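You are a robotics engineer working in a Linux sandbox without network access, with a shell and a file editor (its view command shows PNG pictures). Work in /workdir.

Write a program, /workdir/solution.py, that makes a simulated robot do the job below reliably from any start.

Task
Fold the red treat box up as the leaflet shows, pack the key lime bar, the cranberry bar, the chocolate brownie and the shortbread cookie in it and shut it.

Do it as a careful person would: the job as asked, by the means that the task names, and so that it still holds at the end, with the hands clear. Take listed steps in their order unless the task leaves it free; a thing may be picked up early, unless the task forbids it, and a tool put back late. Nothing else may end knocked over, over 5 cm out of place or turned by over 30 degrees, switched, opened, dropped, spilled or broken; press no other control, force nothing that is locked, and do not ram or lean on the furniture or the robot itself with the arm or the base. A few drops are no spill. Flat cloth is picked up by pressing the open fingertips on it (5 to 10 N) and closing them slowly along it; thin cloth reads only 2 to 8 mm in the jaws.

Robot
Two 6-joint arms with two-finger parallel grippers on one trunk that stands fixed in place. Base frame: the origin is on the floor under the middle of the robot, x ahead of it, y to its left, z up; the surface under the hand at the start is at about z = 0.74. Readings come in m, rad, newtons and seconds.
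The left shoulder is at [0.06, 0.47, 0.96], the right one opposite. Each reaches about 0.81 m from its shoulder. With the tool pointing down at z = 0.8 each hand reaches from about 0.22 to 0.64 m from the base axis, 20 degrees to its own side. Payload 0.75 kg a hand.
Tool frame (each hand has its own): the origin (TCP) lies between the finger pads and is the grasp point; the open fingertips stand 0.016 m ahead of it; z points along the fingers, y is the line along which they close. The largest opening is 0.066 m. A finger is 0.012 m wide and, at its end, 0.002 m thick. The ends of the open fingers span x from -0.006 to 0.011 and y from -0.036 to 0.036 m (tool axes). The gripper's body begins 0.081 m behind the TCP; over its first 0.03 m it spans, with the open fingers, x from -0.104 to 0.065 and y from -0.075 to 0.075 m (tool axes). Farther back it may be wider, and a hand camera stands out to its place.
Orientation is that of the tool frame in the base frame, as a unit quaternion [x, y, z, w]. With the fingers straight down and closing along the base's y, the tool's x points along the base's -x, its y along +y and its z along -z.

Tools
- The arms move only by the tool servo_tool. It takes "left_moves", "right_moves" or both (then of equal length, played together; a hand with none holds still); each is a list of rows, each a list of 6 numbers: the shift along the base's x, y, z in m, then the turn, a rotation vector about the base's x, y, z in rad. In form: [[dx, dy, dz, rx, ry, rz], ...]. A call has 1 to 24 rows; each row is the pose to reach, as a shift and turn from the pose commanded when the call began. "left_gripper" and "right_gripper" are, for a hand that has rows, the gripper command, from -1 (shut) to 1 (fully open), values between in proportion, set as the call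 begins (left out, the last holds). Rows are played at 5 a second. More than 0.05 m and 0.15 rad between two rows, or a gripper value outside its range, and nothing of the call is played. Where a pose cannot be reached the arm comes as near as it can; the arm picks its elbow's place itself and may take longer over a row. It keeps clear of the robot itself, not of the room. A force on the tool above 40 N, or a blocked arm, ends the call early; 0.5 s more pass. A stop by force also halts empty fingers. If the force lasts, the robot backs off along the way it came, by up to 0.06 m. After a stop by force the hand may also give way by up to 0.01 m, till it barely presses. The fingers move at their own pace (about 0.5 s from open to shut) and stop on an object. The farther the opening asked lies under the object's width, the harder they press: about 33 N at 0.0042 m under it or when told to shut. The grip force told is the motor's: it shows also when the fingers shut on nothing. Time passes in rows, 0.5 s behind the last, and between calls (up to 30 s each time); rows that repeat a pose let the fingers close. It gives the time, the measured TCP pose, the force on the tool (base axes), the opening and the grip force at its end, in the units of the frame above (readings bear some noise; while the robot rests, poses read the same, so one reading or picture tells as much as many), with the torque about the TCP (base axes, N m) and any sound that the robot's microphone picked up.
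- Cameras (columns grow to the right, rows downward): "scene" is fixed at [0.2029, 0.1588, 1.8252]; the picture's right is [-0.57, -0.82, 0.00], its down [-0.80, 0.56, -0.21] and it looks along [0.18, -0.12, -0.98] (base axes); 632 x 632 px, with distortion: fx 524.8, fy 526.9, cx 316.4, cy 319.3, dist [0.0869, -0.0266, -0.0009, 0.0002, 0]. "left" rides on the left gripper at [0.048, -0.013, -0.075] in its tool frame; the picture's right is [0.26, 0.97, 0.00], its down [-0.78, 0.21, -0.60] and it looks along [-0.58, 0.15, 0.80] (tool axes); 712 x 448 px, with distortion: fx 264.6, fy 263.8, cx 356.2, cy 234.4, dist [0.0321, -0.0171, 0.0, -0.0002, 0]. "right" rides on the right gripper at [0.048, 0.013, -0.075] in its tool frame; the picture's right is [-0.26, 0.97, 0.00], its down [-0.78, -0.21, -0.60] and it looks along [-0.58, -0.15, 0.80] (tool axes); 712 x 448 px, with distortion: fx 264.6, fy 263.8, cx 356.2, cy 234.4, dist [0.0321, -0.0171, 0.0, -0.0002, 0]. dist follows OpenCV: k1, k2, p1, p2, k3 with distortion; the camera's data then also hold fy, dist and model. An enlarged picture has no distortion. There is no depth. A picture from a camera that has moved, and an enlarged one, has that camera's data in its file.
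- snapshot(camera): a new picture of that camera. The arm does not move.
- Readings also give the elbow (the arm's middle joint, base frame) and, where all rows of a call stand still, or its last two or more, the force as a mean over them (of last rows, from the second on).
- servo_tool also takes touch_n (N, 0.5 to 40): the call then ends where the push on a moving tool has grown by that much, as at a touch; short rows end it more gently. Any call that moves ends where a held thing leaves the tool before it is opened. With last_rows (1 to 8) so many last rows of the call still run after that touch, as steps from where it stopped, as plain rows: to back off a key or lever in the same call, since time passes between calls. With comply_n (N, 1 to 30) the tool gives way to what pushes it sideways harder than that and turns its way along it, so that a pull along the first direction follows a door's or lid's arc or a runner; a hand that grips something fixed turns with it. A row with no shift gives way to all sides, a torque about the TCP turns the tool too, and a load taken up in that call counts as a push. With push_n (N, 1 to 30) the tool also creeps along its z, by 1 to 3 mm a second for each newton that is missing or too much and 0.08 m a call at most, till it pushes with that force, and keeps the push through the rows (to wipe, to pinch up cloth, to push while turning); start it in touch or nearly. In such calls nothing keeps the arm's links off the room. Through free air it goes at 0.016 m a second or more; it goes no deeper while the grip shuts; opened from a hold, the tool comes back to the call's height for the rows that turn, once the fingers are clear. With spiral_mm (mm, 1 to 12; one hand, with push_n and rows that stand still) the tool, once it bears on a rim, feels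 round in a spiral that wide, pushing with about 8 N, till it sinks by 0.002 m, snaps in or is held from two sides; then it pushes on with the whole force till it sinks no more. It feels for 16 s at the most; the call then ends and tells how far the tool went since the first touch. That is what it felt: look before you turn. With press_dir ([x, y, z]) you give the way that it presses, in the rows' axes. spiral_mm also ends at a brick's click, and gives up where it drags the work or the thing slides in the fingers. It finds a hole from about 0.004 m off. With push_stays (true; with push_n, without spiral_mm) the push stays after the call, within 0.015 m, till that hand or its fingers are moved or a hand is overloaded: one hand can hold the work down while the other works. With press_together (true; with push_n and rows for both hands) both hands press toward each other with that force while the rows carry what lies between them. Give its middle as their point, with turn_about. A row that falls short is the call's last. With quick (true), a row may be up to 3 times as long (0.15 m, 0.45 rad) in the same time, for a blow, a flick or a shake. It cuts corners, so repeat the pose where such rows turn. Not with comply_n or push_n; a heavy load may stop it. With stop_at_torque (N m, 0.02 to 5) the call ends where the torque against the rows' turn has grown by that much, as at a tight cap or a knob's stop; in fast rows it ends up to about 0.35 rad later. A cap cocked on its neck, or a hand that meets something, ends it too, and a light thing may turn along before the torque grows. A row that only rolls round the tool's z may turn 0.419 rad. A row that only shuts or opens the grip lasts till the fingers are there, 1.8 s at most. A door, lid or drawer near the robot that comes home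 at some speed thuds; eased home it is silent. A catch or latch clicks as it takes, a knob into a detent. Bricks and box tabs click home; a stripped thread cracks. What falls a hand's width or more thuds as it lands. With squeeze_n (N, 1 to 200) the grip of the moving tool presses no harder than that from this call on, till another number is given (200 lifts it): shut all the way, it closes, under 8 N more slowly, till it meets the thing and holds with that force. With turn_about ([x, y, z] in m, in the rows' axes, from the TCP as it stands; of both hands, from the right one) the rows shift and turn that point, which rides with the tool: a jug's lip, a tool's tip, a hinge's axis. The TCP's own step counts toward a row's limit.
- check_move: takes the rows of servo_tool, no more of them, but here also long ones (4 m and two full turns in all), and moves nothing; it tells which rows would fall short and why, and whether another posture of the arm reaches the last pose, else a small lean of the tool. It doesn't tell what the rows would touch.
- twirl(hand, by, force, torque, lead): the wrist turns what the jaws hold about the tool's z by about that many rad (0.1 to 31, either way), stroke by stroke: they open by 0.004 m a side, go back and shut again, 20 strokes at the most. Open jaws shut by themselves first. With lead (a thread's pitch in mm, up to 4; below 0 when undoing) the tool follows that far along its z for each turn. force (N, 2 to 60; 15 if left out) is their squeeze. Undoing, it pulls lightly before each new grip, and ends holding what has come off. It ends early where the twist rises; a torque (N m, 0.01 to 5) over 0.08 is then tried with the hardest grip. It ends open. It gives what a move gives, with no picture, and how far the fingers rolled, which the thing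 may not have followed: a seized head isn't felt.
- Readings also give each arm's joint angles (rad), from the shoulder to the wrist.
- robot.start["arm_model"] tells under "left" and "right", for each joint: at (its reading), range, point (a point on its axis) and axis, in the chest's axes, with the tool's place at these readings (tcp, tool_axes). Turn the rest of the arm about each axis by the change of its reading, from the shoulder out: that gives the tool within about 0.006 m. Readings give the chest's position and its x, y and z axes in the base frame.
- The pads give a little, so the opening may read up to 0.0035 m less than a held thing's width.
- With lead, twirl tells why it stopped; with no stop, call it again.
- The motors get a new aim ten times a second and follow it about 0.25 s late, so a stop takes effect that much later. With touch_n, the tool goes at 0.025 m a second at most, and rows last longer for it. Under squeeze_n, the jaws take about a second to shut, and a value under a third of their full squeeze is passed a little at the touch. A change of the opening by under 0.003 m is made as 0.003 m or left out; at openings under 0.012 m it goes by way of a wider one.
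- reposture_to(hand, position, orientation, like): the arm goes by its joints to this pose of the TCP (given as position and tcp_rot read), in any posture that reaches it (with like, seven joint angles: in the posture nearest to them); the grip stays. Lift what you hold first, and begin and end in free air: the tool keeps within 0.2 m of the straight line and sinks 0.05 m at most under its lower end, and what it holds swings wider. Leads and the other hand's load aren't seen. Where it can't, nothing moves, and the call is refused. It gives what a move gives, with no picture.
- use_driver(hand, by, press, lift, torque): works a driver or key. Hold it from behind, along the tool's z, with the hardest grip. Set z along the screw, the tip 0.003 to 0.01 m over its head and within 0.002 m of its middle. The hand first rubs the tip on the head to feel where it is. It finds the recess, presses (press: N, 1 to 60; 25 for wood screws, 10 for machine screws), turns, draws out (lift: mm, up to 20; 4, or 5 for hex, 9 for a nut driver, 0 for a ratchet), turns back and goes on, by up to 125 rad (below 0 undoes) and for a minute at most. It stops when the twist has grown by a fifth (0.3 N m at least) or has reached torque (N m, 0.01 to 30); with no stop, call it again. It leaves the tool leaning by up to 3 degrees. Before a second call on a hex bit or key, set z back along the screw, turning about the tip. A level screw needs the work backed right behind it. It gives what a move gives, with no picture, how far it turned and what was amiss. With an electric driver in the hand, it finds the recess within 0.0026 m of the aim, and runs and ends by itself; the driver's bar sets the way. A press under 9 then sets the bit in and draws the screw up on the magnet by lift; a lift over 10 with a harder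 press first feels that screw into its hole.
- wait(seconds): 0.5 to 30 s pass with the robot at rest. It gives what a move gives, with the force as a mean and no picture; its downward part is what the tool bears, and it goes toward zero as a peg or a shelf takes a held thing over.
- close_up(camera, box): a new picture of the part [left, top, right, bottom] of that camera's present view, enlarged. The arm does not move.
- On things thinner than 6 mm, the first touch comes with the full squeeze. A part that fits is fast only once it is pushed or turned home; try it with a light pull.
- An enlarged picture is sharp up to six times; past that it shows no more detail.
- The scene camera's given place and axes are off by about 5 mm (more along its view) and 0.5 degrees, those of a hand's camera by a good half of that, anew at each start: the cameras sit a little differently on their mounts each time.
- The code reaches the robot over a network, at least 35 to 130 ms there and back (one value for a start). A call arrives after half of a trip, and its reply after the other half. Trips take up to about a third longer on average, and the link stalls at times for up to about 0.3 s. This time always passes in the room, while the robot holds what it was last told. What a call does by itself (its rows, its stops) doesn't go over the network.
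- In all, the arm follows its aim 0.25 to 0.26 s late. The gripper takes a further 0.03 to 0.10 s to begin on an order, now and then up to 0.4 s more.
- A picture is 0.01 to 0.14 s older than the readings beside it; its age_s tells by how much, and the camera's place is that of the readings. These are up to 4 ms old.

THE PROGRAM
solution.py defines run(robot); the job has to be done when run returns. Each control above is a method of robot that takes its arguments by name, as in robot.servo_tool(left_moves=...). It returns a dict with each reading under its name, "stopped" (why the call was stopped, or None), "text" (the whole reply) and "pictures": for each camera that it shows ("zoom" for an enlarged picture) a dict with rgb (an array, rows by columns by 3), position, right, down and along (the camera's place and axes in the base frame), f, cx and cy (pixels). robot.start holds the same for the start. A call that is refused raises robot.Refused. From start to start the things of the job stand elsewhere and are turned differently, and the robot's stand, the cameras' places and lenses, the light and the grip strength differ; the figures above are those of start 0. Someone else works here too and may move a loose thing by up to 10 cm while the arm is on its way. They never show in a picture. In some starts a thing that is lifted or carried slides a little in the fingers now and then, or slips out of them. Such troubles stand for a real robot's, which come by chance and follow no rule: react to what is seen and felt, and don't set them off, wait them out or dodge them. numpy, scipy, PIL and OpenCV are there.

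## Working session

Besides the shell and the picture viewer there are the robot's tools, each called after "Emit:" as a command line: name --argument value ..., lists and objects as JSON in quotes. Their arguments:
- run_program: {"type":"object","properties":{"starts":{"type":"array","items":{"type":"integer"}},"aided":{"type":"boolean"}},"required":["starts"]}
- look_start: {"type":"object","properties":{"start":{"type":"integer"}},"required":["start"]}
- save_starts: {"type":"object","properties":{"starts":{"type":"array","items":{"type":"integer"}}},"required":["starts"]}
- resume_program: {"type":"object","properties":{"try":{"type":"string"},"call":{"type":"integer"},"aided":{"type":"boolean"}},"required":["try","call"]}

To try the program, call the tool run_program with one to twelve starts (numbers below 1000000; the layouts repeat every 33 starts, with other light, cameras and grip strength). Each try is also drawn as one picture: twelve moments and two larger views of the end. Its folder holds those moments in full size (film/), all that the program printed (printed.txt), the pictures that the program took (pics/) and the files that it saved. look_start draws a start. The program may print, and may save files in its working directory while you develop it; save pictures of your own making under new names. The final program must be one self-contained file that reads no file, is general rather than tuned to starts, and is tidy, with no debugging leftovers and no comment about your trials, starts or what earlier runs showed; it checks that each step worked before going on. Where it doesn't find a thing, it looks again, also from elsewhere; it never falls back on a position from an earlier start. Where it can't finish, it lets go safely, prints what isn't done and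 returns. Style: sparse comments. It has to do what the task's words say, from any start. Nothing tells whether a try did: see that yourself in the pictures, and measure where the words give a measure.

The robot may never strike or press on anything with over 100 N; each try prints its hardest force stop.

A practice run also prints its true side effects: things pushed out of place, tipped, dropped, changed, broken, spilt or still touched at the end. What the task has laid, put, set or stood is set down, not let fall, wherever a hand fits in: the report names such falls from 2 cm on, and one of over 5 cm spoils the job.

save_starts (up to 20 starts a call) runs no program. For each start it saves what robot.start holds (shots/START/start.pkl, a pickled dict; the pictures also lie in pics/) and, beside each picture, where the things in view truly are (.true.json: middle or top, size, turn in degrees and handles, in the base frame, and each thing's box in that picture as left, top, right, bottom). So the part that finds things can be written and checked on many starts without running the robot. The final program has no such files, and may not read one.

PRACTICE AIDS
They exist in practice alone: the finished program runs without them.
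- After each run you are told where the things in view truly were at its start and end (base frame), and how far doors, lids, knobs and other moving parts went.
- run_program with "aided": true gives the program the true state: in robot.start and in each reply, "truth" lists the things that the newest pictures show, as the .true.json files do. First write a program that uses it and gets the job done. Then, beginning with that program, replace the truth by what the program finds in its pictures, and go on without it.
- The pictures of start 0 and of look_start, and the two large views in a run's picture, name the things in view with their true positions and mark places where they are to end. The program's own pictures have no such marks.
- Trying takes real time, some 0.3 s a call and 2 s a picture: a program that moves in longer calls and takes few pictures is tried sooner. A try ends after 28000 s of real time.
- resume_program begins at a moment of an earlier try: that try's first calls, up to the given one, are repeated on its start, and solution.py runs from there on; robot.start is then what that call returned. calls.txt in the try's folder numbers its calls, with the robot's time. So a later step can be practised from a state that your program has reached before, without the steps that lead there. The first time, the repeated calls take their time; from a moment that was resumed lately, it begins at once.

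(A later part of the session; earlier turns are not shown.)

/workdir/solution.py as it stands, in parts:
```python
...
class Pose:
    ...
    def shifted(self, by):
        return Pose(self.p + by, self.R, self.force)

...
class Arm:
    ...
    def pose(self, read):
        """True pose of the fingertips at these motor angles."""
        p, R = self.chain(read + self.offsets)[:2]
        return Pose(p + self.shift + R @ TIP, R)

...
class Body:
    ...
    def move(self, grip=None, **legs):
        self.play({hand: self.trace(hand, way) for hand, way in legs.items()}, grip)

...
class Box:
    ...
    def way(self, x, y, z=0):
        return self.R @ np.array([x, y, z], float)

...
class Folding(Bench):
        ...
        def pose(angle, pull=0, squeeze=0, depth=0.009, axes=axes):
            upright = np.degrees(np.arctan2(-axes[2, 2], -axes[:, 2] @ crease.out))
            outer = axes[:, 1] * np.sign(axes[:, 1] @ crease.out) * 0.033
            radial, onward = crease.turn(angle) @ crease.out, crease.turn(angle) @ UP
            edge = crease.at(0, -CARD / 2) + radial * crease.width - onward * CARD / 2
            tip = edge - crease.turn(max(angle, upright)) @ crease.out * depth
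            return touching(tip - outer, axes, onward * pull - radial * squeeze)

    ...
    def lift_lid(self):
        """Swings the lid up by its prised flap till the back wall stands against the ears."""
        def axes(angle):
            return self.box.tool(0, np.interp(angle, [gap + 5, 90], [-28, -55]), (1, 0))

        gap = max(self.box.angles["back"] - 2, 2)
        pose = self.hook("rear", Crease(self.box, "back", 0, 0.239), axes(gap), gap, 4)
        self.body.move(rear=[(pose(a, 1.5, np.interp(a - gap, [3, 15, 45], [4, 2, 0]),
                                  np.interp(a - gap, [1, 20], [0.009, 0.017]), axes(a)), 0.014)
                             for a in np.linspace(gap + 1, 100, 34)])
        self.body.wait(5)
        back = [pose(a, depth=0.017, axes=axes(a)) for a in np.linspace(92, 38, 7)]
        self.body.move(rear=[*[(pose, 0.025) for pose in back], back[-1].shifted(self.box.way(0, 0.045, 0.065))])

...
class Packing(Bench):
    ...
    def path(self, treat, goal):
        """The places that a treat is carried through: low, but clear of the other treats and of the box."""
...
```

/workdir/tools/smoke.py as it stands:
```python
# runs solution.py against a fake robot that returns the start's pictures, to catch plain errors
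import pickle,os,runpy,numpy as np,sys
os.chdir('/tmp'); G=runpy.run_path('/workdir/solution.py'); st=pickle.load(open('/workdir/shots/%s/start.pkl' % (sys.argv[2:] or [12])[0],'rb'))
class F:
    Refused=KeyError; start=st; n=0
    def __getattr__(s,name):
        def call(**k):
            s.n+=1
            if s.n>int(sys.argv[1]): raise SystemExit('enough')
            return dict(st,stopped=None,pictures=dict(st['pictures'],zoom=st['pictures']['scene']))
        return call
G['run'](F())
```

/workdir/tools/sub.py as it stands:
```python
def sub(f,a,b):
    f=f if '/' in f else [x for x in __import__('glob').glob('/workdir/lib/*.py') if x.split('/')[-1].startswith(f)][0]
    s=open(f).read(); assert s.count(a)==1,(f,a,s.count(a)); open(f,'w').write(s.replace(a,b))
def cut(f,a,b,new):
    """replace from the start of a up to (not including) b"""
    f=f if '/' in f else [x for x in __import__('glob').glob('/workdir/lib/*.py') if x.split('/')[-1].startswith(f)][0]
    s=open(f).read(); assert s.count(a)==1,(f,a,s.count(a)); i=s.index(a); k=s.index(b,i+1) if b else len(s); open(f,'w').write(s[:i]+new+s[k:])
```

```bash
cd /workdir; cat exp/full.py; cat mk; awk 'length>120{print FILENAME": "FNR}' lib/[a-f]_*.py
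```

```text
def run(robot): stages(fresh(robot))
#!/bin/bash
# ./mk            final build;  ./mk exp/X.py   build with dev hooks
F="lib/a_core.py lib/b_see.py lib/b_treat.py lib/c_bench.py lib/d_fold.py lib/e_pack.py lib/f_job.py"
if [ $# = 0 ]; then cat $F > solution.py; else cat $F lib/dev.py "$@" > solution.py; fi
python3 -m pyflakes solution.py 2>/dev/null | head; python3 -m py_compile solution.py
```

```bash
cd /workdir && cat lib/c_bench.py
```

```text
# ---------------------------------------------------------------- looking and basic moves

# Where the box is worked on, with its front wall toward the left arm or the right one.
PLACES = {"left": Box([0.415, 0.085, TABLE], np.diag([-1.0, -1, 1])),
          "right": Box([0.415, -0.085, TABLE], np.diag([-1.0, 1, 1]))}
OTHER = {"front": "rear", "rear": "front"}
INWARD = {"front": 1, "rear": -1}
RESTS = {"front": (15, -250, -12), "rear": (0, 445, 0)}
MAP_X, MAP_Y = np.arange(0.2, 0.9, 0.005), np.arange(-0.6, 0.7, 0.005)


def leaning(arm, p, tilt, aside=0, roll=0):
    """Tool axes at p, tilted away from the shoulder and to the left, then rolled (degrees)."""
    out = unit((p - arm.shoulder) * [1, 1, 0])
    left = cross(UP, out)
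    z = unit(out * np.tan(np.radians(tilt)) + left * np.tan(np.radians(aside)) - UP)
    return rot(-z * np.radians(roll)) @ frame(z, left)


def touching(p, axes, force=(0, 0, 0)):
    """The pose at which the lower corner of slanted fingertips is as high as p."""
    return Pose(p + UP * 0.0045 * abs(axes[2, 0]), axes, force)


class Bench:
    """Both arms, their cameras, and what is known of the box and the treats."""

    def __init__(self, robot):
        self.body = Body(robot)
        self.box, self.treats, self.packed, self.views, self.blind = self.place, {}, set(), [], []
        self.table, self.edge = np.zeros((len(MAP_X), len(MAP_Y)), np.uint8), 0.36

    @property
    def place(self):
        return PLACES[self.body["front"].name]

    def view(self, camera, part=None):
        """A new picture, with a hand's camera where it truly is."""
        view = View(self.body.look(camera, part))
        if camera in HANDS:
            arm = self.body[camera]
            view.p, view.R = arm.camera(arm.read)
        return view

    def chart(self, view):
        """Adds to the map of where the table is open from above."""
        colours, seen = top_view(view, TABLE, MAP_X, MAP_Y)
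        wood = seen & (shares(colours, wood_colour(view))["wood"] > 0.5)
        self.table |= cv2.morphologyEx(wood.astype(np.uint8), cv2.MORPH_OPEN, np.ones((5, 5)))
        things = [corners[:, :2] for corners in self.box.slabs()]
        things += [treat.outline(0.012) for treat in self.treats.values()]
        covered = painted(self.table.shape, [(xy - [MAP_X[0], MAP_Y[0]])[:, ::-1] / 0.005 for xy in things])
        # The flat box may overhang the table's front edge.
        self.table |= (covered > 0) & (MAP_X[:, None] > 0.31)
        self.edge = MAP_Y[self.table[abs(MAP_X - 0.62) < 0.17].mean(0) > 0.3].max(initial=self.edge)

    def margins(self, points):
        """How far within the open table these places are; negative beyond it."""
        table = cv2.morphologyEx(self.table, cv2.MORPH_CLOSE, np.ones((7, 7))) * (MAP_Y > self.edge - TABLE_WIDTH)
        depth = cv2.distanceTransform(table, cv2.DIST_L2, 3) - cv2.distanceTransform(1 - table, cv2.DIST_L2, 3)
        cells = np.round((points[..., :2] - [MAP_X[0], MAP_Y[0]]) / 0.005).astype(int)
        cells = np.clip(cells, 0, np.array(table.shape) - 1)
        return depth[cells[..., 0], cells[..., 1]] * 0.005

    def intrusion(self, hand, q):
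        """How much too near the arm comes to the tall furniture that stands at the table's left edge."""
        corners = self.body[hand].corners(q)
        return max(np.minimum(corners[:, 0] - 0.38, corners[:, 1] - self.edge + 0.02).max(), 0)

    def travel(self, hand, q):
        """Goes to q through free air: straight, or by way of postures higher up and farther from the left edge."""
        arm, ways, here = self.body[hand], [], self.body[hand].actual()
        if self.intrusion(hand, arm.read) > 0.008 or here.p[1] > self.edge + 0.04:
            clear = [max(here.p[0] - 0.04, 0.26), min(here.p[1], self.edge - 0.14), here.p[2]]
            self.body.move(**{hand: [(Pose(clear, here.R), 0.02)]})
        for rise, swing in ((0, 0), (0.1, 0), (0.1, 0.12), (0.2, 0), (0.2, 0.25), (0.3, 0), (0.3, 0.35),
                            (0.45, 0), (0.45, 0.35)):
            by = np.array([-swing * arm.sense, -rise, 0, 0, 0, 0])
            way = [arm.read, arm.read + by, q + by, q] if rise else [arm.read, q]
            postures = np.vstack([np.linspace(a, b, 12) for a, b in zip(way, way[1:])])
            lows = [-arm.pose(posture).p[2] for posture in postures]
            intrusions = [self.intrusion(hand, posture) for posture in postures]
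            fault = sum(max(max(values) - max(values[0], values[-1]) - 0.008, 0) for values in (lows, intrusions))
            ways.append((fault, way))
        for fault, way in sorted(ways, key=lambda pair: pair[0]):
            if fault < 0.008:
                try:
                    for goal in way[1:]:
                        self.body.anchor(hand, goal)
                    return
                except Refusal:
                    pass
        raise Trouble(f"the {arm.name} arm finds no way")

    def hover(self, hand, pose):
        """Brings the open hand to a pose for looking, or as near to it as the furniture allows."""
        arm = self.body[hand]
        for aside in np.arange(0, 0.2, 0.01):
            q = arm.solve(pose.shifted([0, -aside, 0]))
            if q is not None and not self.intrusion(hand, q):
                break
        else:
            raise Trouble(f"the {arm.name} hand cannot reach {np.round(pose.p, 3)}")
        if abs(q - arm.read).max() > 0.04:
            self.travel(hand, q)
        self.body.open(hand, 0.066)

    def rest(self, *hands):
        """Parks the hands beyond the box's ends, from where their cameras see all of it between the open fingers."""
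        for hand in hands:
            x, y, lean = RESTS[hand]
            self.hover(hand, Pose(self.place.at(x, y, 210), self.place.tool(0, lean, (0, -INWARD[hand]))))

    def headroom(self, hand):
        """How high over the table the hand has to come and go."""
        return 0.19 if hand == "front" and self.box.angles["floor"] else 0.07

    def stand_back(self):
        """Lets go of the box and brings both hands to rest."""
        for hand in HANDS:
            arm = self.body[hand]
            for _ in range(3):
                try:
                    if arm.actual().p[2] < TABLE + self.headroom(hand) - 0.01:
                        self.lift(hand, height=self.headroom(hand))
                    self.rest(hand)
                    break
                except Trouble as trouble:
                    print(f"the {arm.name} hand is held up: {trouble}")

    def back_out(self):
        """Draws hands that may be caught in the box back along their fingers."""
        for hand, arm in self.body.arms.items():
            here = arm.actual()
            if here.p[2] < TABLE + 0.17 and np.linalg.norm(self.box.cloud() - here.p, axis=1).min() < 0.04:
                with suppress(Trouble):
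                    if 0.002 < arm.opening < 0.03:
                        self.body.open(hand, 0.04)
                    self.body.move(**{hand: [here, (here.shifted(here.R[:, 2] * -0.05), 0.01)]})

    def attempt(self, what, action, done, tries=4):
        """Repeats an action till it is seen to have worked."""
        for count in range(tries):
            try:
                action(count)
            except Trouble as trouble:
                print(f"{what}: {trouble}")
                self.back_out()
            self.stand_back()
            if done():
                return
        raise Trouble(f"could not {what}")

    def find_blank(self, views):
        """Finds the flat box, whichever way round it lies, and gives the hands their parts. Tells if it was seen."""
        found = {name: find_box(views, place, range(-90, 90, 3)) for name, place in PLACES.items()}
        name = max(found, key=lambda name: found[name][1])
        if name != self.body["front"].name:
            self.body.swap()
        self.box, share = found[name]
        return share > 0.3

    def survey(self):
        """Finds the table's edge and the flat box with the scene camera, before and after the arms have moved."""
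        views = []
        for _ in range(2):
            whole = self.view("scene")
            corners = whole.project([[x, y, TABLE] for x in (0.2, 0.68) for y in (-0.32, 0.42)])
            part = np.clip([corners.min(0), corners.max(0)], 0, np.array(whole.rgb.shape[1::-1]) - 1).ravel()
            views += [whole, self.view("scene", part)]
            self.chart(whole)
            self.rest(*HANDS[::-1])
        if not self.find_blank(views[::2]) and not self.find_blank([self.view(hand) for hand in HANDS]):
            raise Trouble("the flat box was not found")
        self.box = fit_box(views[1::2], self.box)[0]
        self.chart(views[2])
        self.rest(*HANDS)

    def calibrate(self, hand):
        """Finds the arm's errors from pictures of the flat box. Tells whether they agree."""
        arm, sightings, misfits, turn = self.body[hand], [], np.zeros(0), -self.body[hand].sense
        postures = [arm.aim]
        for along, height, tilt, aside, roll in (
                (60, 0.2, 0, 0, 0), (60, 0.12, 25, 20, -40), (20, 0.16, 15, -25, -85), (40, 0.1, 35, 0, -15),
                (0, 0.13, 20, 25, 45), (30, 0.17, 10, 0, 90), (60, 0.1, 0, -20, 30), (0, 0.2, 30, 0, 140),
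                (-30, 0.09, 30, 0, 0)):
            target = self.box.at(0, 40 - INWARD[hand] * along)
            for extra in range(0, 30, 5):
                R = leaning(arm, target, tilt + extra, turn * aside, turn * roll)
                sight = R @ unit([-0.2, 0, 1])
                q = arm.solve(Pose(np.clip(target + sight * height / sight[2], [0.33, -1, 0], [0.46, 1, 2]), R))
                if q is not None and abs(q[4]) > 0.25 and not self.intrusion(hand, q):
                    postures.insert(-1, q)
                    break
        self.body.open(hand, 0.066)
        for q in postures:
            self.travel(hand, q)
            view = self.view(hand)
            information, count = fit_view(view, self.box, (36, 28, 20, 12, 6, 4, 3, 3)[min(len(sightings), 2):])
            if count > 60:
                sightings.append((arm.read, view.p, view.R, np.linalg.inv(information)))
                misfits = arm.calibrate(sightings)
        return (misfits < 4).sum() >= 7

    def locate(self, outcomes=()):
        """Finds the box anew in both hands' pictures, with those of these sets of angles that fit best."""
        self.views = [self.view(hand) for hand in HANDS]
        if self.box.angles["floor"]:
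            outcomes = [{}, {"floor": 0, "back": self.box.angles["floor"]}]
        self.box = max(map(self.box.folded, outcomes), key=lambda box: cover(self.views, box), default=self.box)
        self.refit()
        nearby, doubt = self.box, mismatch(self.views, self.box)
        if doubt > 0.06:
            self.box = find_box(self.views, self.box, range(-48, 49, 4))[0]
            self.refit()
            if mismatch(self.views, self.box) > doubt - 0.01 - 0.8 * np.linalg.norm(self.box.p - nearby.p):
                self.box = nearby

    def refit(self):
        """Fits the box's place to the last pictures, and the angles of those creases that they show well."""
        locked = self.box.angles["inner"] > 90
        bent = [name for name in NAMES if self.box.angles[name] and not (locked and name.endswith("side"))]
        box, spread, _ = fit_box(self.views, self.box, bent, bend=8, reaches=(12, 8, 5, 3, 3))
        shown = {name: box.angles[name] for name, doubt in zip(bent, spread[3:])
                 if doubt < 1 and name.endswith(("side", "back", "floor"))}
        self.box = Box(box.p, box.R, self.box.angles | shown)

    def stands(self, name, angle, slack, low=0):
        """Whether the last pictures show this crease within slack of the angle, or past it."""
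        self.box.angles[name] = angle
        seen = gauge(self.views, self.box, name, low, angle + 15)
        if seen < angle - slack:
            self.box.angles[name] = seen
        self.refit()
        return seen >= angle - slack

    def approach(self, hand, pose, opening, height=0.05):
        """Brings the hand over the pose, with its fingers this far apart."""
        q = self.body[hand].solve(pose.shifted(UP * height))
        if q is None:
            raise Trouble(f"the {self.body[hand].name} hand cannot reach {np.round(pose.p, 3)}")
        self.body.open(hand, opening)
        self.travel(hand, q)

    def press(self, force, **poses):
        self.body.move(**{hand: [pose.shifted(UP * 0.008), (pose, 0.004), pose.pressing(-UP * force)]
                          for hand, pose in poses.items()})

    def lift(self, *hands, height=0.07):
        """Eases off where the hands are, and raises them."""
        spots = {hand: Pose(self.body[hand].actual().p, self.body[hand].goal().R) for hand in hands}
        self.body.move(**{hand: [here, (here.shifted(UP * 0.008), 0.004), here.shifted(UP * height)]
                          for hand, here in spots.items()})
```

```bash
cd /workdir && python3 - <<'E'
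import sys; sys.path.insert(0,'tools')
from sub import sub
sub('d_','''        back = [pose(a, depth=0.017, axes=axes(a)) for a in np.linspace(92, 38, 7)]
        self.body.move(rear=[*[(pose, 0.025) for pose in back], back[-1].shifted(self.box.way(0, 0.045, 0.065))])''',
'''        way = [(pose(a, depth=0.017, axes=axes(a)), 0.025) for a in np.linspace(92, 38, 7)]
        self.body.move(rear=[*way, way[-1][0].shifted(self.box.way(0, 0.045, 0.065))])''')
E
./mk exp/full.py; python3 tools/smoke.py 30 2>&1 | tail -2; tail -2 solution.py
```

```text
enough
WATCHED = []; hook_(Body, 'play', _watched); hook_(Body, 'wait', _watched)
def run(robot): stages(fresh(robot))
```

Emit:
run_program --starts '[29,62,2,7,8,10,11,16,23,14,19,26]' --aided true

```text
start 29: the program ran to its end; ended at 1494 s after 905 calls; force stops 0; side effects: none; picture: runs/073_start29/film.png
truly, at the start (base frame, m): red treat box middle [0.419, 0.009, 0.741], turned -19.0 degrees; key lime bar middle [0.555, 0.346, 0.749], turned -1.0 degrees; red treat box inside top [0.42, 0.011, 0.743], turned -19.0 degrees; cranberry bar middle [0.722, 0.178, 0.749], turned -80.0 degrees; chocolate brownie middle [0.313, 0.301, 0.749], turned -35.0 degrees; shortbread cookie middle [0.519, -0.442, 0.749], turned -125.0 degrees; red treat box left lid wing middle [0.391, 0.24, 0.741], turned to 0.0 degrees (shut 90.0, open 0.0); flashlight battery middle [0.546, 0.48, 0.889], turned -90.0 degrees; red treat box lid flap middle [0.516, 0.295, 0.741], turned to 0.0 degrees (shut 90.0, open 0.0); red treat box lid middle [0.485, 0.204, 0.741], turned to 0.0 degrees (shut 90.0, open 0.0); red treat box left back ear middle [0.348, 0.144, 0.741], turned to 0.0 degrees (shut 90.0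, open 0.0); red treat box inner wall middle [0.368, -0.143, 0.741], turned to 0.0 degrees (shut 90.0, open 0.0); red treat box wall top middle [0.377, -0.117, 0.741], turned to -0.0 degrees (shut 90.0, open 0.0); red treat box front wall middle [0.386, -0.091, 0.741], turned to -0.0 degrees (shut 90.0, open 0.0); red treat box back wall middle [0.453, 0.109, 0.741], turned to -0.0 degrees (shut 90.0, open 0.0); red treat box left front ear middle [0.28, -0.057, 0.741], turned to -0.0 degrees (shut 90.0, open 0.0)
truly, at the end (base frame, m): red treat box middle [0.415, -0.081, 0.741], turned 1.0 degrees; key lime bar middle [0.319, -0.35, 0.749], turned -155.0 degrees; red treat box inside top [0.415, -0.079, 0.743], turned 1.0 degrees; cranberry bar middle [0.54, -0.333, 0.749], turned 16.0 degrees; chocolate brownie middle [0.413, -0.37, 0.749], turned -74.0 degrees; shortbread cookie middle [0.519, -0.442, 0.749], turned -125.0 degrees; red treat box lid flap middle [0.412, 0.191, 0.852], turned to 14.9 degrees (shut 90.0, open 0.0); red treat box wall top middle [0.415, -0.159, 0.789], turned to 94.6 degrees (shut 90.0, open 0.0); red treat box lid middle [0.413, 0.11, 0.802], turned to -2.0 degrees (shut 90.0, open 0.0); red treat box front wall middle [0.415, -0.163, 0.766], turned to 89.4 degrees (shut 90.0, open 0.0); red treat box right lid wing middle [0.513, 0.113, 0.804], turned to 0.4 degrees (shut 90.0, open 0.0); red treat box inner wall middle [0.415, -0.156, 0.765], turned to 84.6 degrees (shut 90.0, open 0.0); red treat box left front ear middle [0.359, -0.16, 0.765], turned to 89.6 degrees (shut 90.0, open 0.0); red treat box left lid wing middle [0.313, 0.111, 0.804], turned to 0.3 degrees (shut 90.0, open 0.0); red treat box right front ear middle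 [0.472, -0.159, 0.765], turned to 89.6 degrees (shut 90.0, open 0.0); red treat box left side middle [0.329, -0.082, 0.766], turned to 90.9 degrees (shut 90.0, open 0.0)
truly, parts that move: red treat box left lid wing turns from 90 (shut) to 0 (open) degrees: 0 at the start, 0 to 0.5 on the way, 0.3 at the end; red treat box lid flap turns from 90 (shut) to 0 (open) degrees: 0 at the start, 0 to 36 on the way, 14.9 at the end; red treat box lid turns from 90 (shut) to 0 (open) degrees: 0 at the start, -2.5 to 13.7 on the way, -2 at the end; red treat box left back ear turns from 90 (shut) to 0 (open) degrees: 0 at the start, -55.2 to 157.8 on the way, 91.9 at the end; red treat box inner wall turns from 90 (shut) to 0 (open) degrees: 0 at the start, 0 to 109.1 on the way, 84.6 at the end; red treat box wall top turns from 90 (shut) to 0 (open) degrees: -0 at the start, -0.5 to 98.7 on the way, 94.6 at the end; red treat box front wall turns from 90 (shut) to 0 (open) degrees: -0 at the start, -0.3 to 90.6 on the way, 89.4 at the end; red treat box back wall turns from 90 (shut) to 0 (open) degrees: -0 at the start, -1.3 to 39.3 on the way, 30.4 at the end
pass the cranberry bar over: stopped in row 7 (left hand): the held thing left the tool; the commanded pose is now the measured one
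prise up the far wing: could not tip the box onto its lid
prise up the far wing: could not tip the box onto its lid
prise up the far wing: could not tip the box onto its lid
prise up the far wing: could not tip the box onto its lid
prise up the far wing: could not tip the box onto its lid
prise up the far wing: could not tip the box onto its lid
prise up the far wing: could not tip the box onto its lid
prise up the far wing: could not tip the box onto its lid
STOPPED fold_lid could not prise up the far wing

start 62: the program ran to its end; ended at 1546 s after 895 calls; force stops 0; side effects: none; picture: runs/073_start62/film.png
truly, at the start (base frame, m): red treat box middle [0.419, 0.009, 0.741], turned -19.0 degrees; key lime bar middle [0.555, 0.346, 0.749], turned -1.0 degrees; red treat box inside top [0.42, 0.011, 0.743], turned -19.0 degrees; cranberry bar middle [0.722, 0.178, 0.749], turned -80.0 degrees; chocolate brownie middle [0.313, 0.301, 0.749], turned -35.0 degrees; shortbread cookie middle [0.519, -0.442, 0.749], turned -125.0 degrees; red treat box left back ear middle [0.348, 0.144, 0.741], turned to 0.0 degrees (shut 90.0, open 0.0); red treat box left lid wing middle [0.391, 0.24, 0.741], turned to 0.0 degrees (shut 90.0, open 0.0); red treat box back wall middle [0.453, 0.109, 0.741], turned to -0.0 degrees (shut 90.0, open 0.0); red treat box lid middle [0.485, 0.204, 0.741], turned to 0.0 degrees (shut 90.0, open 0.0); red treat box left side middle [0.315, 0.044, 0.741], turned to 0.0 degrees (shut 90.0, open 0.0); red treat box left front ear middle [0.28, -0.057, 0.741], turned to -0.0 degrees (shut 90.0, open 0.0); red treat box lid flap middle [0.516, 0.295, 0.741], turned to 0.0 degrees (shut 90.0, open 0.0); red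 treat box front wall middle [0.386, -0.091, 0.741], turned to -0.0 degrees (shut 90.0, open 0.0); red treat box wall top middle [0.377, -0.117, 0.741], turned to -0.0 degrees (shut 90.0, open 0.0); red treat box inner wall middle [0.368, -0.143, 0.741], turned to 0.0 degrees (shut 90.0, open 0.0)
truly, at the end (base frame, m): red treat box middle [0.416, -0.076, 0.741], turned 0.0 degrees; key lime bar middle [0.321, -0.349, 0.749], turned 25.0 degrees; red treat box inside top [0.416, -0.074, 0.743], turned 0.0 degrees; cranberry bar middle [0.548, -0.324, 0.749], turned -163.0 degrees; chocolate brownie middle [0.411, -0.369, 0.749], turned -164.0 degrees; shortbread cookie middle [0.519, -0.442, 0.749], turned -125.0 degrees; red treat box lid flap middle [0.415, 0.197, 0.851], turned to 16.9 degrees (shut 90.0, open 0.0); red treat box wall top middle [0.416, -0.154, 0.789], turned to 94.4 degrees (shut 90.0, open 0.0); red treat box lid middle [0.415, 0.115, 0.802], turned to -2.3 degrees (shut 90.0, open 0.0); red treat box front wall middle [0.416, -0.157, 0.766], turned to 89.4 degrees (shut 90.0, open 0.0); red treat box inner wall middle [0.416, -0.15, 0.765], turned to 84.7 degrees (shut 90.0, open 0.0); red treat box left front ear middle [0.359, -0.154, 0.765], turned to 89.6 degrees (shut 90.0, open 0.0); red treat box left lid wing middle [0.315, 0.118, 0.803], turned to 0.6 degrees (shut 90.0, open 0.0); red treat box right lid wing middle [0.516, 0.118, 0.803], turned to 0.5 degrees (shut 90.0, open 0.0); red treat box right front ear middle [0.473, -0.154, 0.765], turned to 89.6 degrees (shut 90.0, open 0.0); red treat box left side middle [0.329, -0.076, 0.766], turned to 90.7 degrees (shut 90.0, open 0.0)
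truly, parts that move: red treat box left back ear turns from 90 (shut) to 0 (open) degrees: 0 at the start, -54.4 to 158.8 on the way, 92.5 at the end; red treat box left lid wing turns from 90 (shut) to 0 (open) degrees: 0 at the start, 0 to 0.7 on the way, 0.6 at the end; red treat box back wall turns from 90 (shut) to 0 (open) degrees: -0 at the start, -1.1 to 39.7 on the way, 30.2 at the end; red treat box lid turns from 90 (shut) to 0 (open) degrees: 0 at the start, -2.5 to 13.7 on the way, -2.3 at the end; red treat box left side turns from 90 (shut) to 0 (open) degrees: 0 at the start, 0 to 153.4 on the way, 90.7 at the end; red treat box left front ear turns from 90 (shut) to 0 (open) degrees: -0 at the start, -54.4 to 147.4 on the way, 89.6 at the end; red treat box lid flap turns from 90 (shut) to 0 (open) degrees: 0 at the start, 0 to 38.8 on the way, 16.9 at the end; red treat box front wall turns from 90 (shut) to 0 (open) degrees: -0 at the start, -0.2 to 90.6 on the way, 89.4 at the end
pass the chocolate brownie over: the chocolate brownie is no longer seen in its place
prise up the far wing: could not tip the box onto its lid
prise up the far wing: could not tip the box onto its lid
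prise up the far wing: could not tip the box onto its lid
prise up the far wing: could not tip the box onto its lid
prise up the far wing: could not tip the box onto its lid
prise up the far wing: could not tip the box onto its lid
prise up the far wing: could not tip the box onto its lid
prise up the far wing: could not tip the box onto its lid
STOPPED fold_lid could not prise up the far wing

start 2: the program ran to its end; ended at 1048 s after 535 calls; force stops 0; side effects: none; picture: runs/073_start2/film.png
truly, at the start (base frame, m): red treat box middle [0.414, 0.131, 0.741], turned -162.0 degrees; key lime bar middle [0.58, 0.328, 0.749], turned 107.0 degrees; red treat box inside top [0.414, 0.13, 0.743], turned -162.0 degrees; cranberry bar middle [0.451, 0.403, 0.749], turned -112.0 degrees; chocolate brownie middle [0.677, 0.378, 0.749], turned 140.0 degrees; shortbread cookie middle [0.557, -0.223, 0.749], turned 67.0 degrees; flashlight battery middle [0.495, 0.661, 0.889], turned -90.0 degrees; red treat box right back ear middle [0.341, -0.003, 0.741], turned to 0.0 degrees (shut 90.0, open 0.0); red treat box right side middle [0.309, 0.097, 0.741], turned to 0.0 degrees (shut 90.0, open 0.0); red treat box right lid wing middle [0.383, -0.099, 0.741], turned to 0.0 degrees (shut 90.0, open 0.0); red treat box inner wall middle [0.364, 0.283, 0.741], turned to 0.0 degrees (shut 90.0, open 0.0); red treat box back wall middle [0.447, 0.031, 0.741], turned to -0.0 degrees (shut 90.0, open 0.0); red treat box wall top middle [0.372, 0.258, 0.741], turned to -0.0 degrees (shut 90.0, open 0.0); red treat box right front ear middle [0.275, 0.199, 0.741], turned to -0.0 degrees (shut 90.0, open 0.0); red treat box left front ear middle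 [0.486, 0.268, 0.741], turned to -0.0 degrees (shut 90.0, open 0.0); flashlight battery middle [0.499, 0.744, 0.889], turned -90.0 degrees
truly, at the end (base frame, m): red treat box middle [0.416, 0.083, 0.741], turned 178.0 degrees; key lime bar middle [0.452, 0.105, 0.752], turned 87.0 degrees; red treat box inside top [0.416, 0.082, 0.743], turned 178.0 degrees; cranberry bar middle [0.376, 0.113, 0.752], turned -93.0 degrees; chocolate brownie middle [0.446, 0.04, 0.752], turned 87.0 degrees; shortbread cookie middle [0.38, 0.041, 0.752], turned 64.0 degrees; red treat box wall top middle [0.419, 0.162, 0.789], turned to 94.8 degrees (shut 90.0, open 0.0); red treat box front wall middle [0.419, 0.165, 0.766], turned to 89.4 degrees (shut 90.0, open 0.0); red treat box right front ear middle [0.362, 0.164, 0.766], turned to 89.6 degrees (shut 90.0, open 0.0); red treat box lid flap middle [0.419, 0.154, 0.769], turned to 86.8 degrees (shut 90.0, open 0.0); red treat box inner wall middle [0.419, 0.158, 0.765], turned to 84.3 degrees (shut 90.0, open 0.0); red treat box left front ear middle [0.476, 0.159, 0.765], turned to 89.6 degrees (shut 90.0, open 0.0); red treat box lid middle [0.416, 0.076, 0.789], turned to 92.8 degrees (shut 90.0, open 0.0); red treat box right lid wing middle [0.336, 0.083, 0.771], turned to 94.9 degrees (shut 90.0, open 0.0); red treat box right side middle [0.33, 0.087, 0.766], turned to 89.8 degrees (shut 90.0, open 0.0); red treat box left lid wing middle [0.496, 0.076, 0.771], turned to 94.6 degrees (shut 90.0, open 0.0)
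truly, parts that move: red treat box right back ear turns from 90 (shut) to 0 (open) degrees: 0 at the start, -48.9 to 156.6 on the way, 90.4 at the end; red treat box right side turns from 90 (shut) to 0 (open) degrees: 0 at the start, 0 to 151.8 on the way, 89.8 at the end; red treat box right lid wing turns from 90 (shut) to 0 (open) degrees: 0 at the start, 0 to 160.4 on the way, 94.9 at the end; red treat box inner wall turns from 90 (shut) to 0 (open) degrees: 0 at the start, 0 to 109.6 on the way, 84.3 at the end; red treat box back wall turns from 90 (shut) to 0 (open) degrees: -0 at the start, -0.9 to 90.5 on the way, 87.5 at the end; red treat box wall top turns from 90 (shut) to 0 (open) degrees: -0 at the start, -3.9 to 98.2 on the way, 94.8 at the end; red treat box right front ear turns from 90 (shut) to 0 (open) degrees: -0 at the start, -48.9 to 149.1 on the way, 89.6 at the end; red treat box left front ear turns from 90 (shut) to 0 (open) degrees: -0 at the start, -71.3 to 144.9 on the way, 89.6 at the end
DONE shut c535 t1048

start 7: the program ran to its end; ended at 1397 s after 865 calls; force stops 0; side effects: none; picture: runs/073_start7/film.png
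truly, at the start (base frame, m): red treat box middle [0.437, 0.155, 0.741], turned 151.0 degrees; key lime bar middle [0.52, 0.416, 0.749], turned 129.0 degrees; red treat box inside top [0.437, 0.154, 0.743], turned 151.0 degrees; cranberry bar middle [0.354, 0.374, 0.749], turned 61.0 degrees; chocolate brownie middle [0.538, 0.507, 0.749], turned 63.0 degrees; shortbread cookie middle [0.436, -0.264, 0.749], turned 26.0 degrees; red treat box right lid wing middle [0.248, 0.021, 0.741], turned to 0.0 degrees (shut 90.0, open 0.0); red treat box lid middle [0.337, -0.025, 0.741], turned to -0.0 degrees (shut 90.0, open 0.0); red treat box right back ear middle [0.29, 0.117, 0.741], turned to 0.0 degrees (shut 90.0, open 0.0); red treat box back wall middle [0.386, 0.063, 0.741], turned to -0.0 degrees (shut 90.0, open 0.0); red treat box lid flap middle [0.29, -0.109, 0.741], turned to 0.0 degrees (shut 90.0, open 0.0); red treat box left lid wing middle [0.423, -0.077, 0.741], turned to 0.0 degrees (shut 90.0, open 0.0); red treat box right front ear middle [0.394, 0.303, 0.741], turned to -0.0 degrees (shut 90.0, open 0.0); red treat box right side middle [0.341, 0.209, 0.741], turned to 0.0 degrees (shut 90.0, open 0.0); red treat box left back ear middle [0.482, 0.009, 0.741], turned to 0.0 degrees (shut 90.0, open 0.0); red treat box front wall middle [0.489, 0.247, 0.741], turned to -0.0 degrees (shut 90.0, open 0.0)
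truly, at the end (base frame, m): red treat box middle [0.412, 0.074, 0.741], turned 177.0 degrees; key lime bar middle [0.52, 0.416, 0.749], turned 129.0 degrees; red treat box inside top [0.412, 0.072, 0.743], turned 177.0 degrees; cranberry bar middle [0.354, 0.374, 0.749], turned 61.0 degrees; chocolate brownie middle [0.538, 0.507, 0.749], turned 63.0 degrees; shortbread cookie middle [0.534, -0.314, 0.749], turned 15.0 degrees; red treat box lid flap middle [0.4, -0.198, 0.851], turned to 15.4 degrees (shut 90.0, open 0.0); red treat box wall top middle [0.416, 0.152, 0.789], turned to 94.4 degrees (shut 90.0, open 0.0); red treat box front wall middle [0.416, 0.156, 0.766], turned to 89.4 degrees (shut 90.0, open 0.0); red treat box right front ear middle [0.359, 0.155, 0.765], turned to 89.6 degrees (shut 90.0, open 0.0); red treat box inner wall middle [0.415, 0.149, 0.765], turned to 84.7 degrees (shut 90.0, open 0.0); red treat box left front ear middle [0.473, 0.15, 0.766], turned to 89.6 degrees (shut 90.0, open 0.0); red treat box lid middle [0.404, -0.117, 0.802], turned to -2.2 degrees (shut 90.0, open 0.0); red treat box left lid wing middle [0.504, -0.124, 0.803], turned to 0.4 degrees (shut 90.0, open 0.0); red treat box right lid wing middle [0.303, -0.115, 0.803], turned to 0.3 degrees (shut 90.0, open 0.0); red treat box right side middle [0.326, 0.078, 0.766], turned to 90.8 degrees (shut 90.0, open 0.0)
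truly, parts that move: red treat box right lid wing turns from 90 (shut) to 0 (open) degrees: 0 at the start, 0 to 0.4 on the way, 0.3 at the end; red treat box lid turns from 90 (shut) to 0 (open) degrees: -0 at the start, -2.5 to 13.9 on the way, -2.2 at the end; red treat box right back ear turns from 90 (shut) to 0 (open) degrees: 0 at the start, -54.9 to 158.6 on the way, 92.3 at the end; red treat box back wall turns from 90 (shut) to 0 (open) degrees: -0 at the start, -1.3 to 39.8 on the way, 30.2 at the end; red treat box lid flap turns from 90 (shut) to 0 (open) degrees: 0 at the start, 0 to 38 on the way, 15.4 at the end; red treat box left lid wing turns from 90 (shut) to 0 (open) degrees: 0 at the start, 0 to 0.7 on the way, 0.4 at the end; red treat box right front ear turns from 90 (shut) to 0 (open) degrees: -0 at the start, -55 to 144.3 on the way, 89.6 at the end; red treat box right side turns from 90 (shut) to 0 (open) degrees: 0 at the start, 0 to 153.5 on the way, 90.8 at the end
prise up the far wing: could not tip the box onto its lid
prise up the far wing: could not tip the box onto its lid
prise up the far wing: could not tip the box onto its lid
prise up the far wing: could not tip the box onto its lid
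prise up the far wing: could not tip the box onto its lid
prise up the far wing: could not tip the box onto its lid
prise up the far wing: could not tip the box onto its lid
prise up the far wing: could not tip the box onto its lid
STOPPED fold_lid could not prise up the far wing

start 8: the program ran to its end; ended at 1086 s after 575 calls; force stops 0; side effects: none; picture: runs/073_start8/film.png
truly, at the start (base frame, m): red treat box middle [0.472, 0.058, 0.741], turned 161.0 degrees; key lime bar middle [0.386, 0.405, 0.749], turned 138.0 degrees; red treat box inside top [0.472, 0.056, 0.743], turned 161.0 degrees; cranberry bar middle [0.451, 0.309, 0.749], turned 117.0 degrees; chocolate brownie middle [0.335, 0.28, 0.749], turned -26.0 degrees; shortbread cookie middle [0.382, -0.364, 0.749], turned 59.0 degrees; red treat box right back ear middle [0.333, -0.005, 0.741], turned to 0.0 degrees (shut 90.0, open 0.0); red treat box right lid wing middle [0.308, -0.107, 0.741], turned to 0.0 degrees (shut 90.0, open 0.0); red treat box back wall middle [0.437, -0.042, 0.741], turned to -0.0 degrees (shut 90.0, open 0.0); red treat box lid middle [0.404, -0.137, 0.741], turned to 0.0 degrees (shut 90.0, open 0.0); red treat box right side middle [0.368, 0.094, 0.741], turned to 0.0 degrees (shut 90.0, open 0.0); red treat box lid flap middle [0.372, -0.228, 0.741], turned to 0.0 degrees (shut 90.0, open 0.0); red treat box left lid wing middle [0.498, -0.173, 0.741], turned to 0.0 degrees (shut 90.0, open 0.0); red treat box left back ear middle [0.542, -0.078, 0.741], turned to 0.0 degrees (shut 90.0, open 0.0); red treat box right front ear middle [0.403, 0.196, 0.741], turned to -0.0 degrees (shut 90.0, open 0.0); red treat box inner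 wall middle [0.525, 0.209, 0.741], turned to 0.0 degrees (shut 90.0, open 0.0)
truly, at the end (base frame, m): red treat box middle [0.415, 0.094, 0.741], turned -179.0 degrees; key lime bar middle [0.451, 0.12, 0.752], turned -92.0 degrees; red treat box inside top [0.415, 0.093, 0.743], turned -179.0 degrees; cranberry bar middle [0.374, 0.119, 0.752], turned 89.0 degrees; chocolate brownie middle [0.445, 0.052, 0.752], turned 1.0 degrees; shortbread cookie middle [0.377, 0.046, 0.752], turned 62.0 degrees; red treat box wall top middle [0.413, 0.173, 0.79], turned to 81.9 degrees (shut 90.0, open 0.0); red treat box front wall middle [0.413, 0.176, 0.766], turned to 89.5 degrees (shut 90.0, open 0.0); red treat box lid flap middle [0.413, 0.164, 0.775], turned to 88.5 degrees (shut 90.0, open 0.0); red treat box inner wall middle [0.413, 0.169, 0.767], turned to 97.2 degrees (shut 90.0, open 0.0); red treat box right front ear middle [0.355, 0.171, 0.766], turned to 89.6 degrees (shut 90.0, open 0.0); red treat box left front ear middle [0.47, 0.174, 0.766], turned to 89.6 degrees (shut 90.0, open 0.0); flashlight battery middle [0.546, 0.58, 0.889], turned -90.0 degrees; red treat box lid middle [0.415, 0.087, 0.792], turned to 90.8 degrees (shut 90.0, open 0.0); red treat box right lid wing middle [0.334, 0.089, 0.774], turned to 95.2 degrees (shut 90.0, open 0.0); red treat box left lid wing middle [0.496, 0.092, 0.773], turned to 91.6 degrees (shut 90.0, open 0.0)
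truly, parts that move: red treat box right back ear turns from 90 (shut) to 0 (open) degrees: 0 at the start, -30.2 to 160.1 on the way, 91.1 at the end; red treat box right lid wing turns from 90 (shut) to 0 (open) degrees: 0 at the start, 0 to 160.5 on the way, 95.2 at the end; red treat box back wall turns from 90 (shut) to 0 (open) degrees: -0 at the start, -1.1 to 90.5 on the way, 87.4 at the end; red treat box lid turns from 90 (shut) to 0 (open) degrees: 0 at the start, -1 to 90.8 on the way, 90.8 at the end; red treat box right side turns from 90 (shut) to 0 (open) degrees: 0 at the start, 0 to 147.3 on the way, 89 at the end; red treat box lid flap turns from 90 (shut) to 0 (open) degrees: 0 at the start, 0 to 120.5 on the way, 88.5 at the end; red treat box left lid wing turns from 90 (shut) to 0 (open) degrees: 0 at the start, 0 to 154.9 on the way, 91.6 at the end; red treat box left back ear turns from 90 (shut) to 0 (open) degrees: 0 at the start, -30.8 to 151.6 on the way, 89.4 at the end
DONE shut c575 t1086

start 10: the program ran to its end; ended at 947 s after 522 calls; force stops 0; side effects: none; picture: runs/073_start10/film.png
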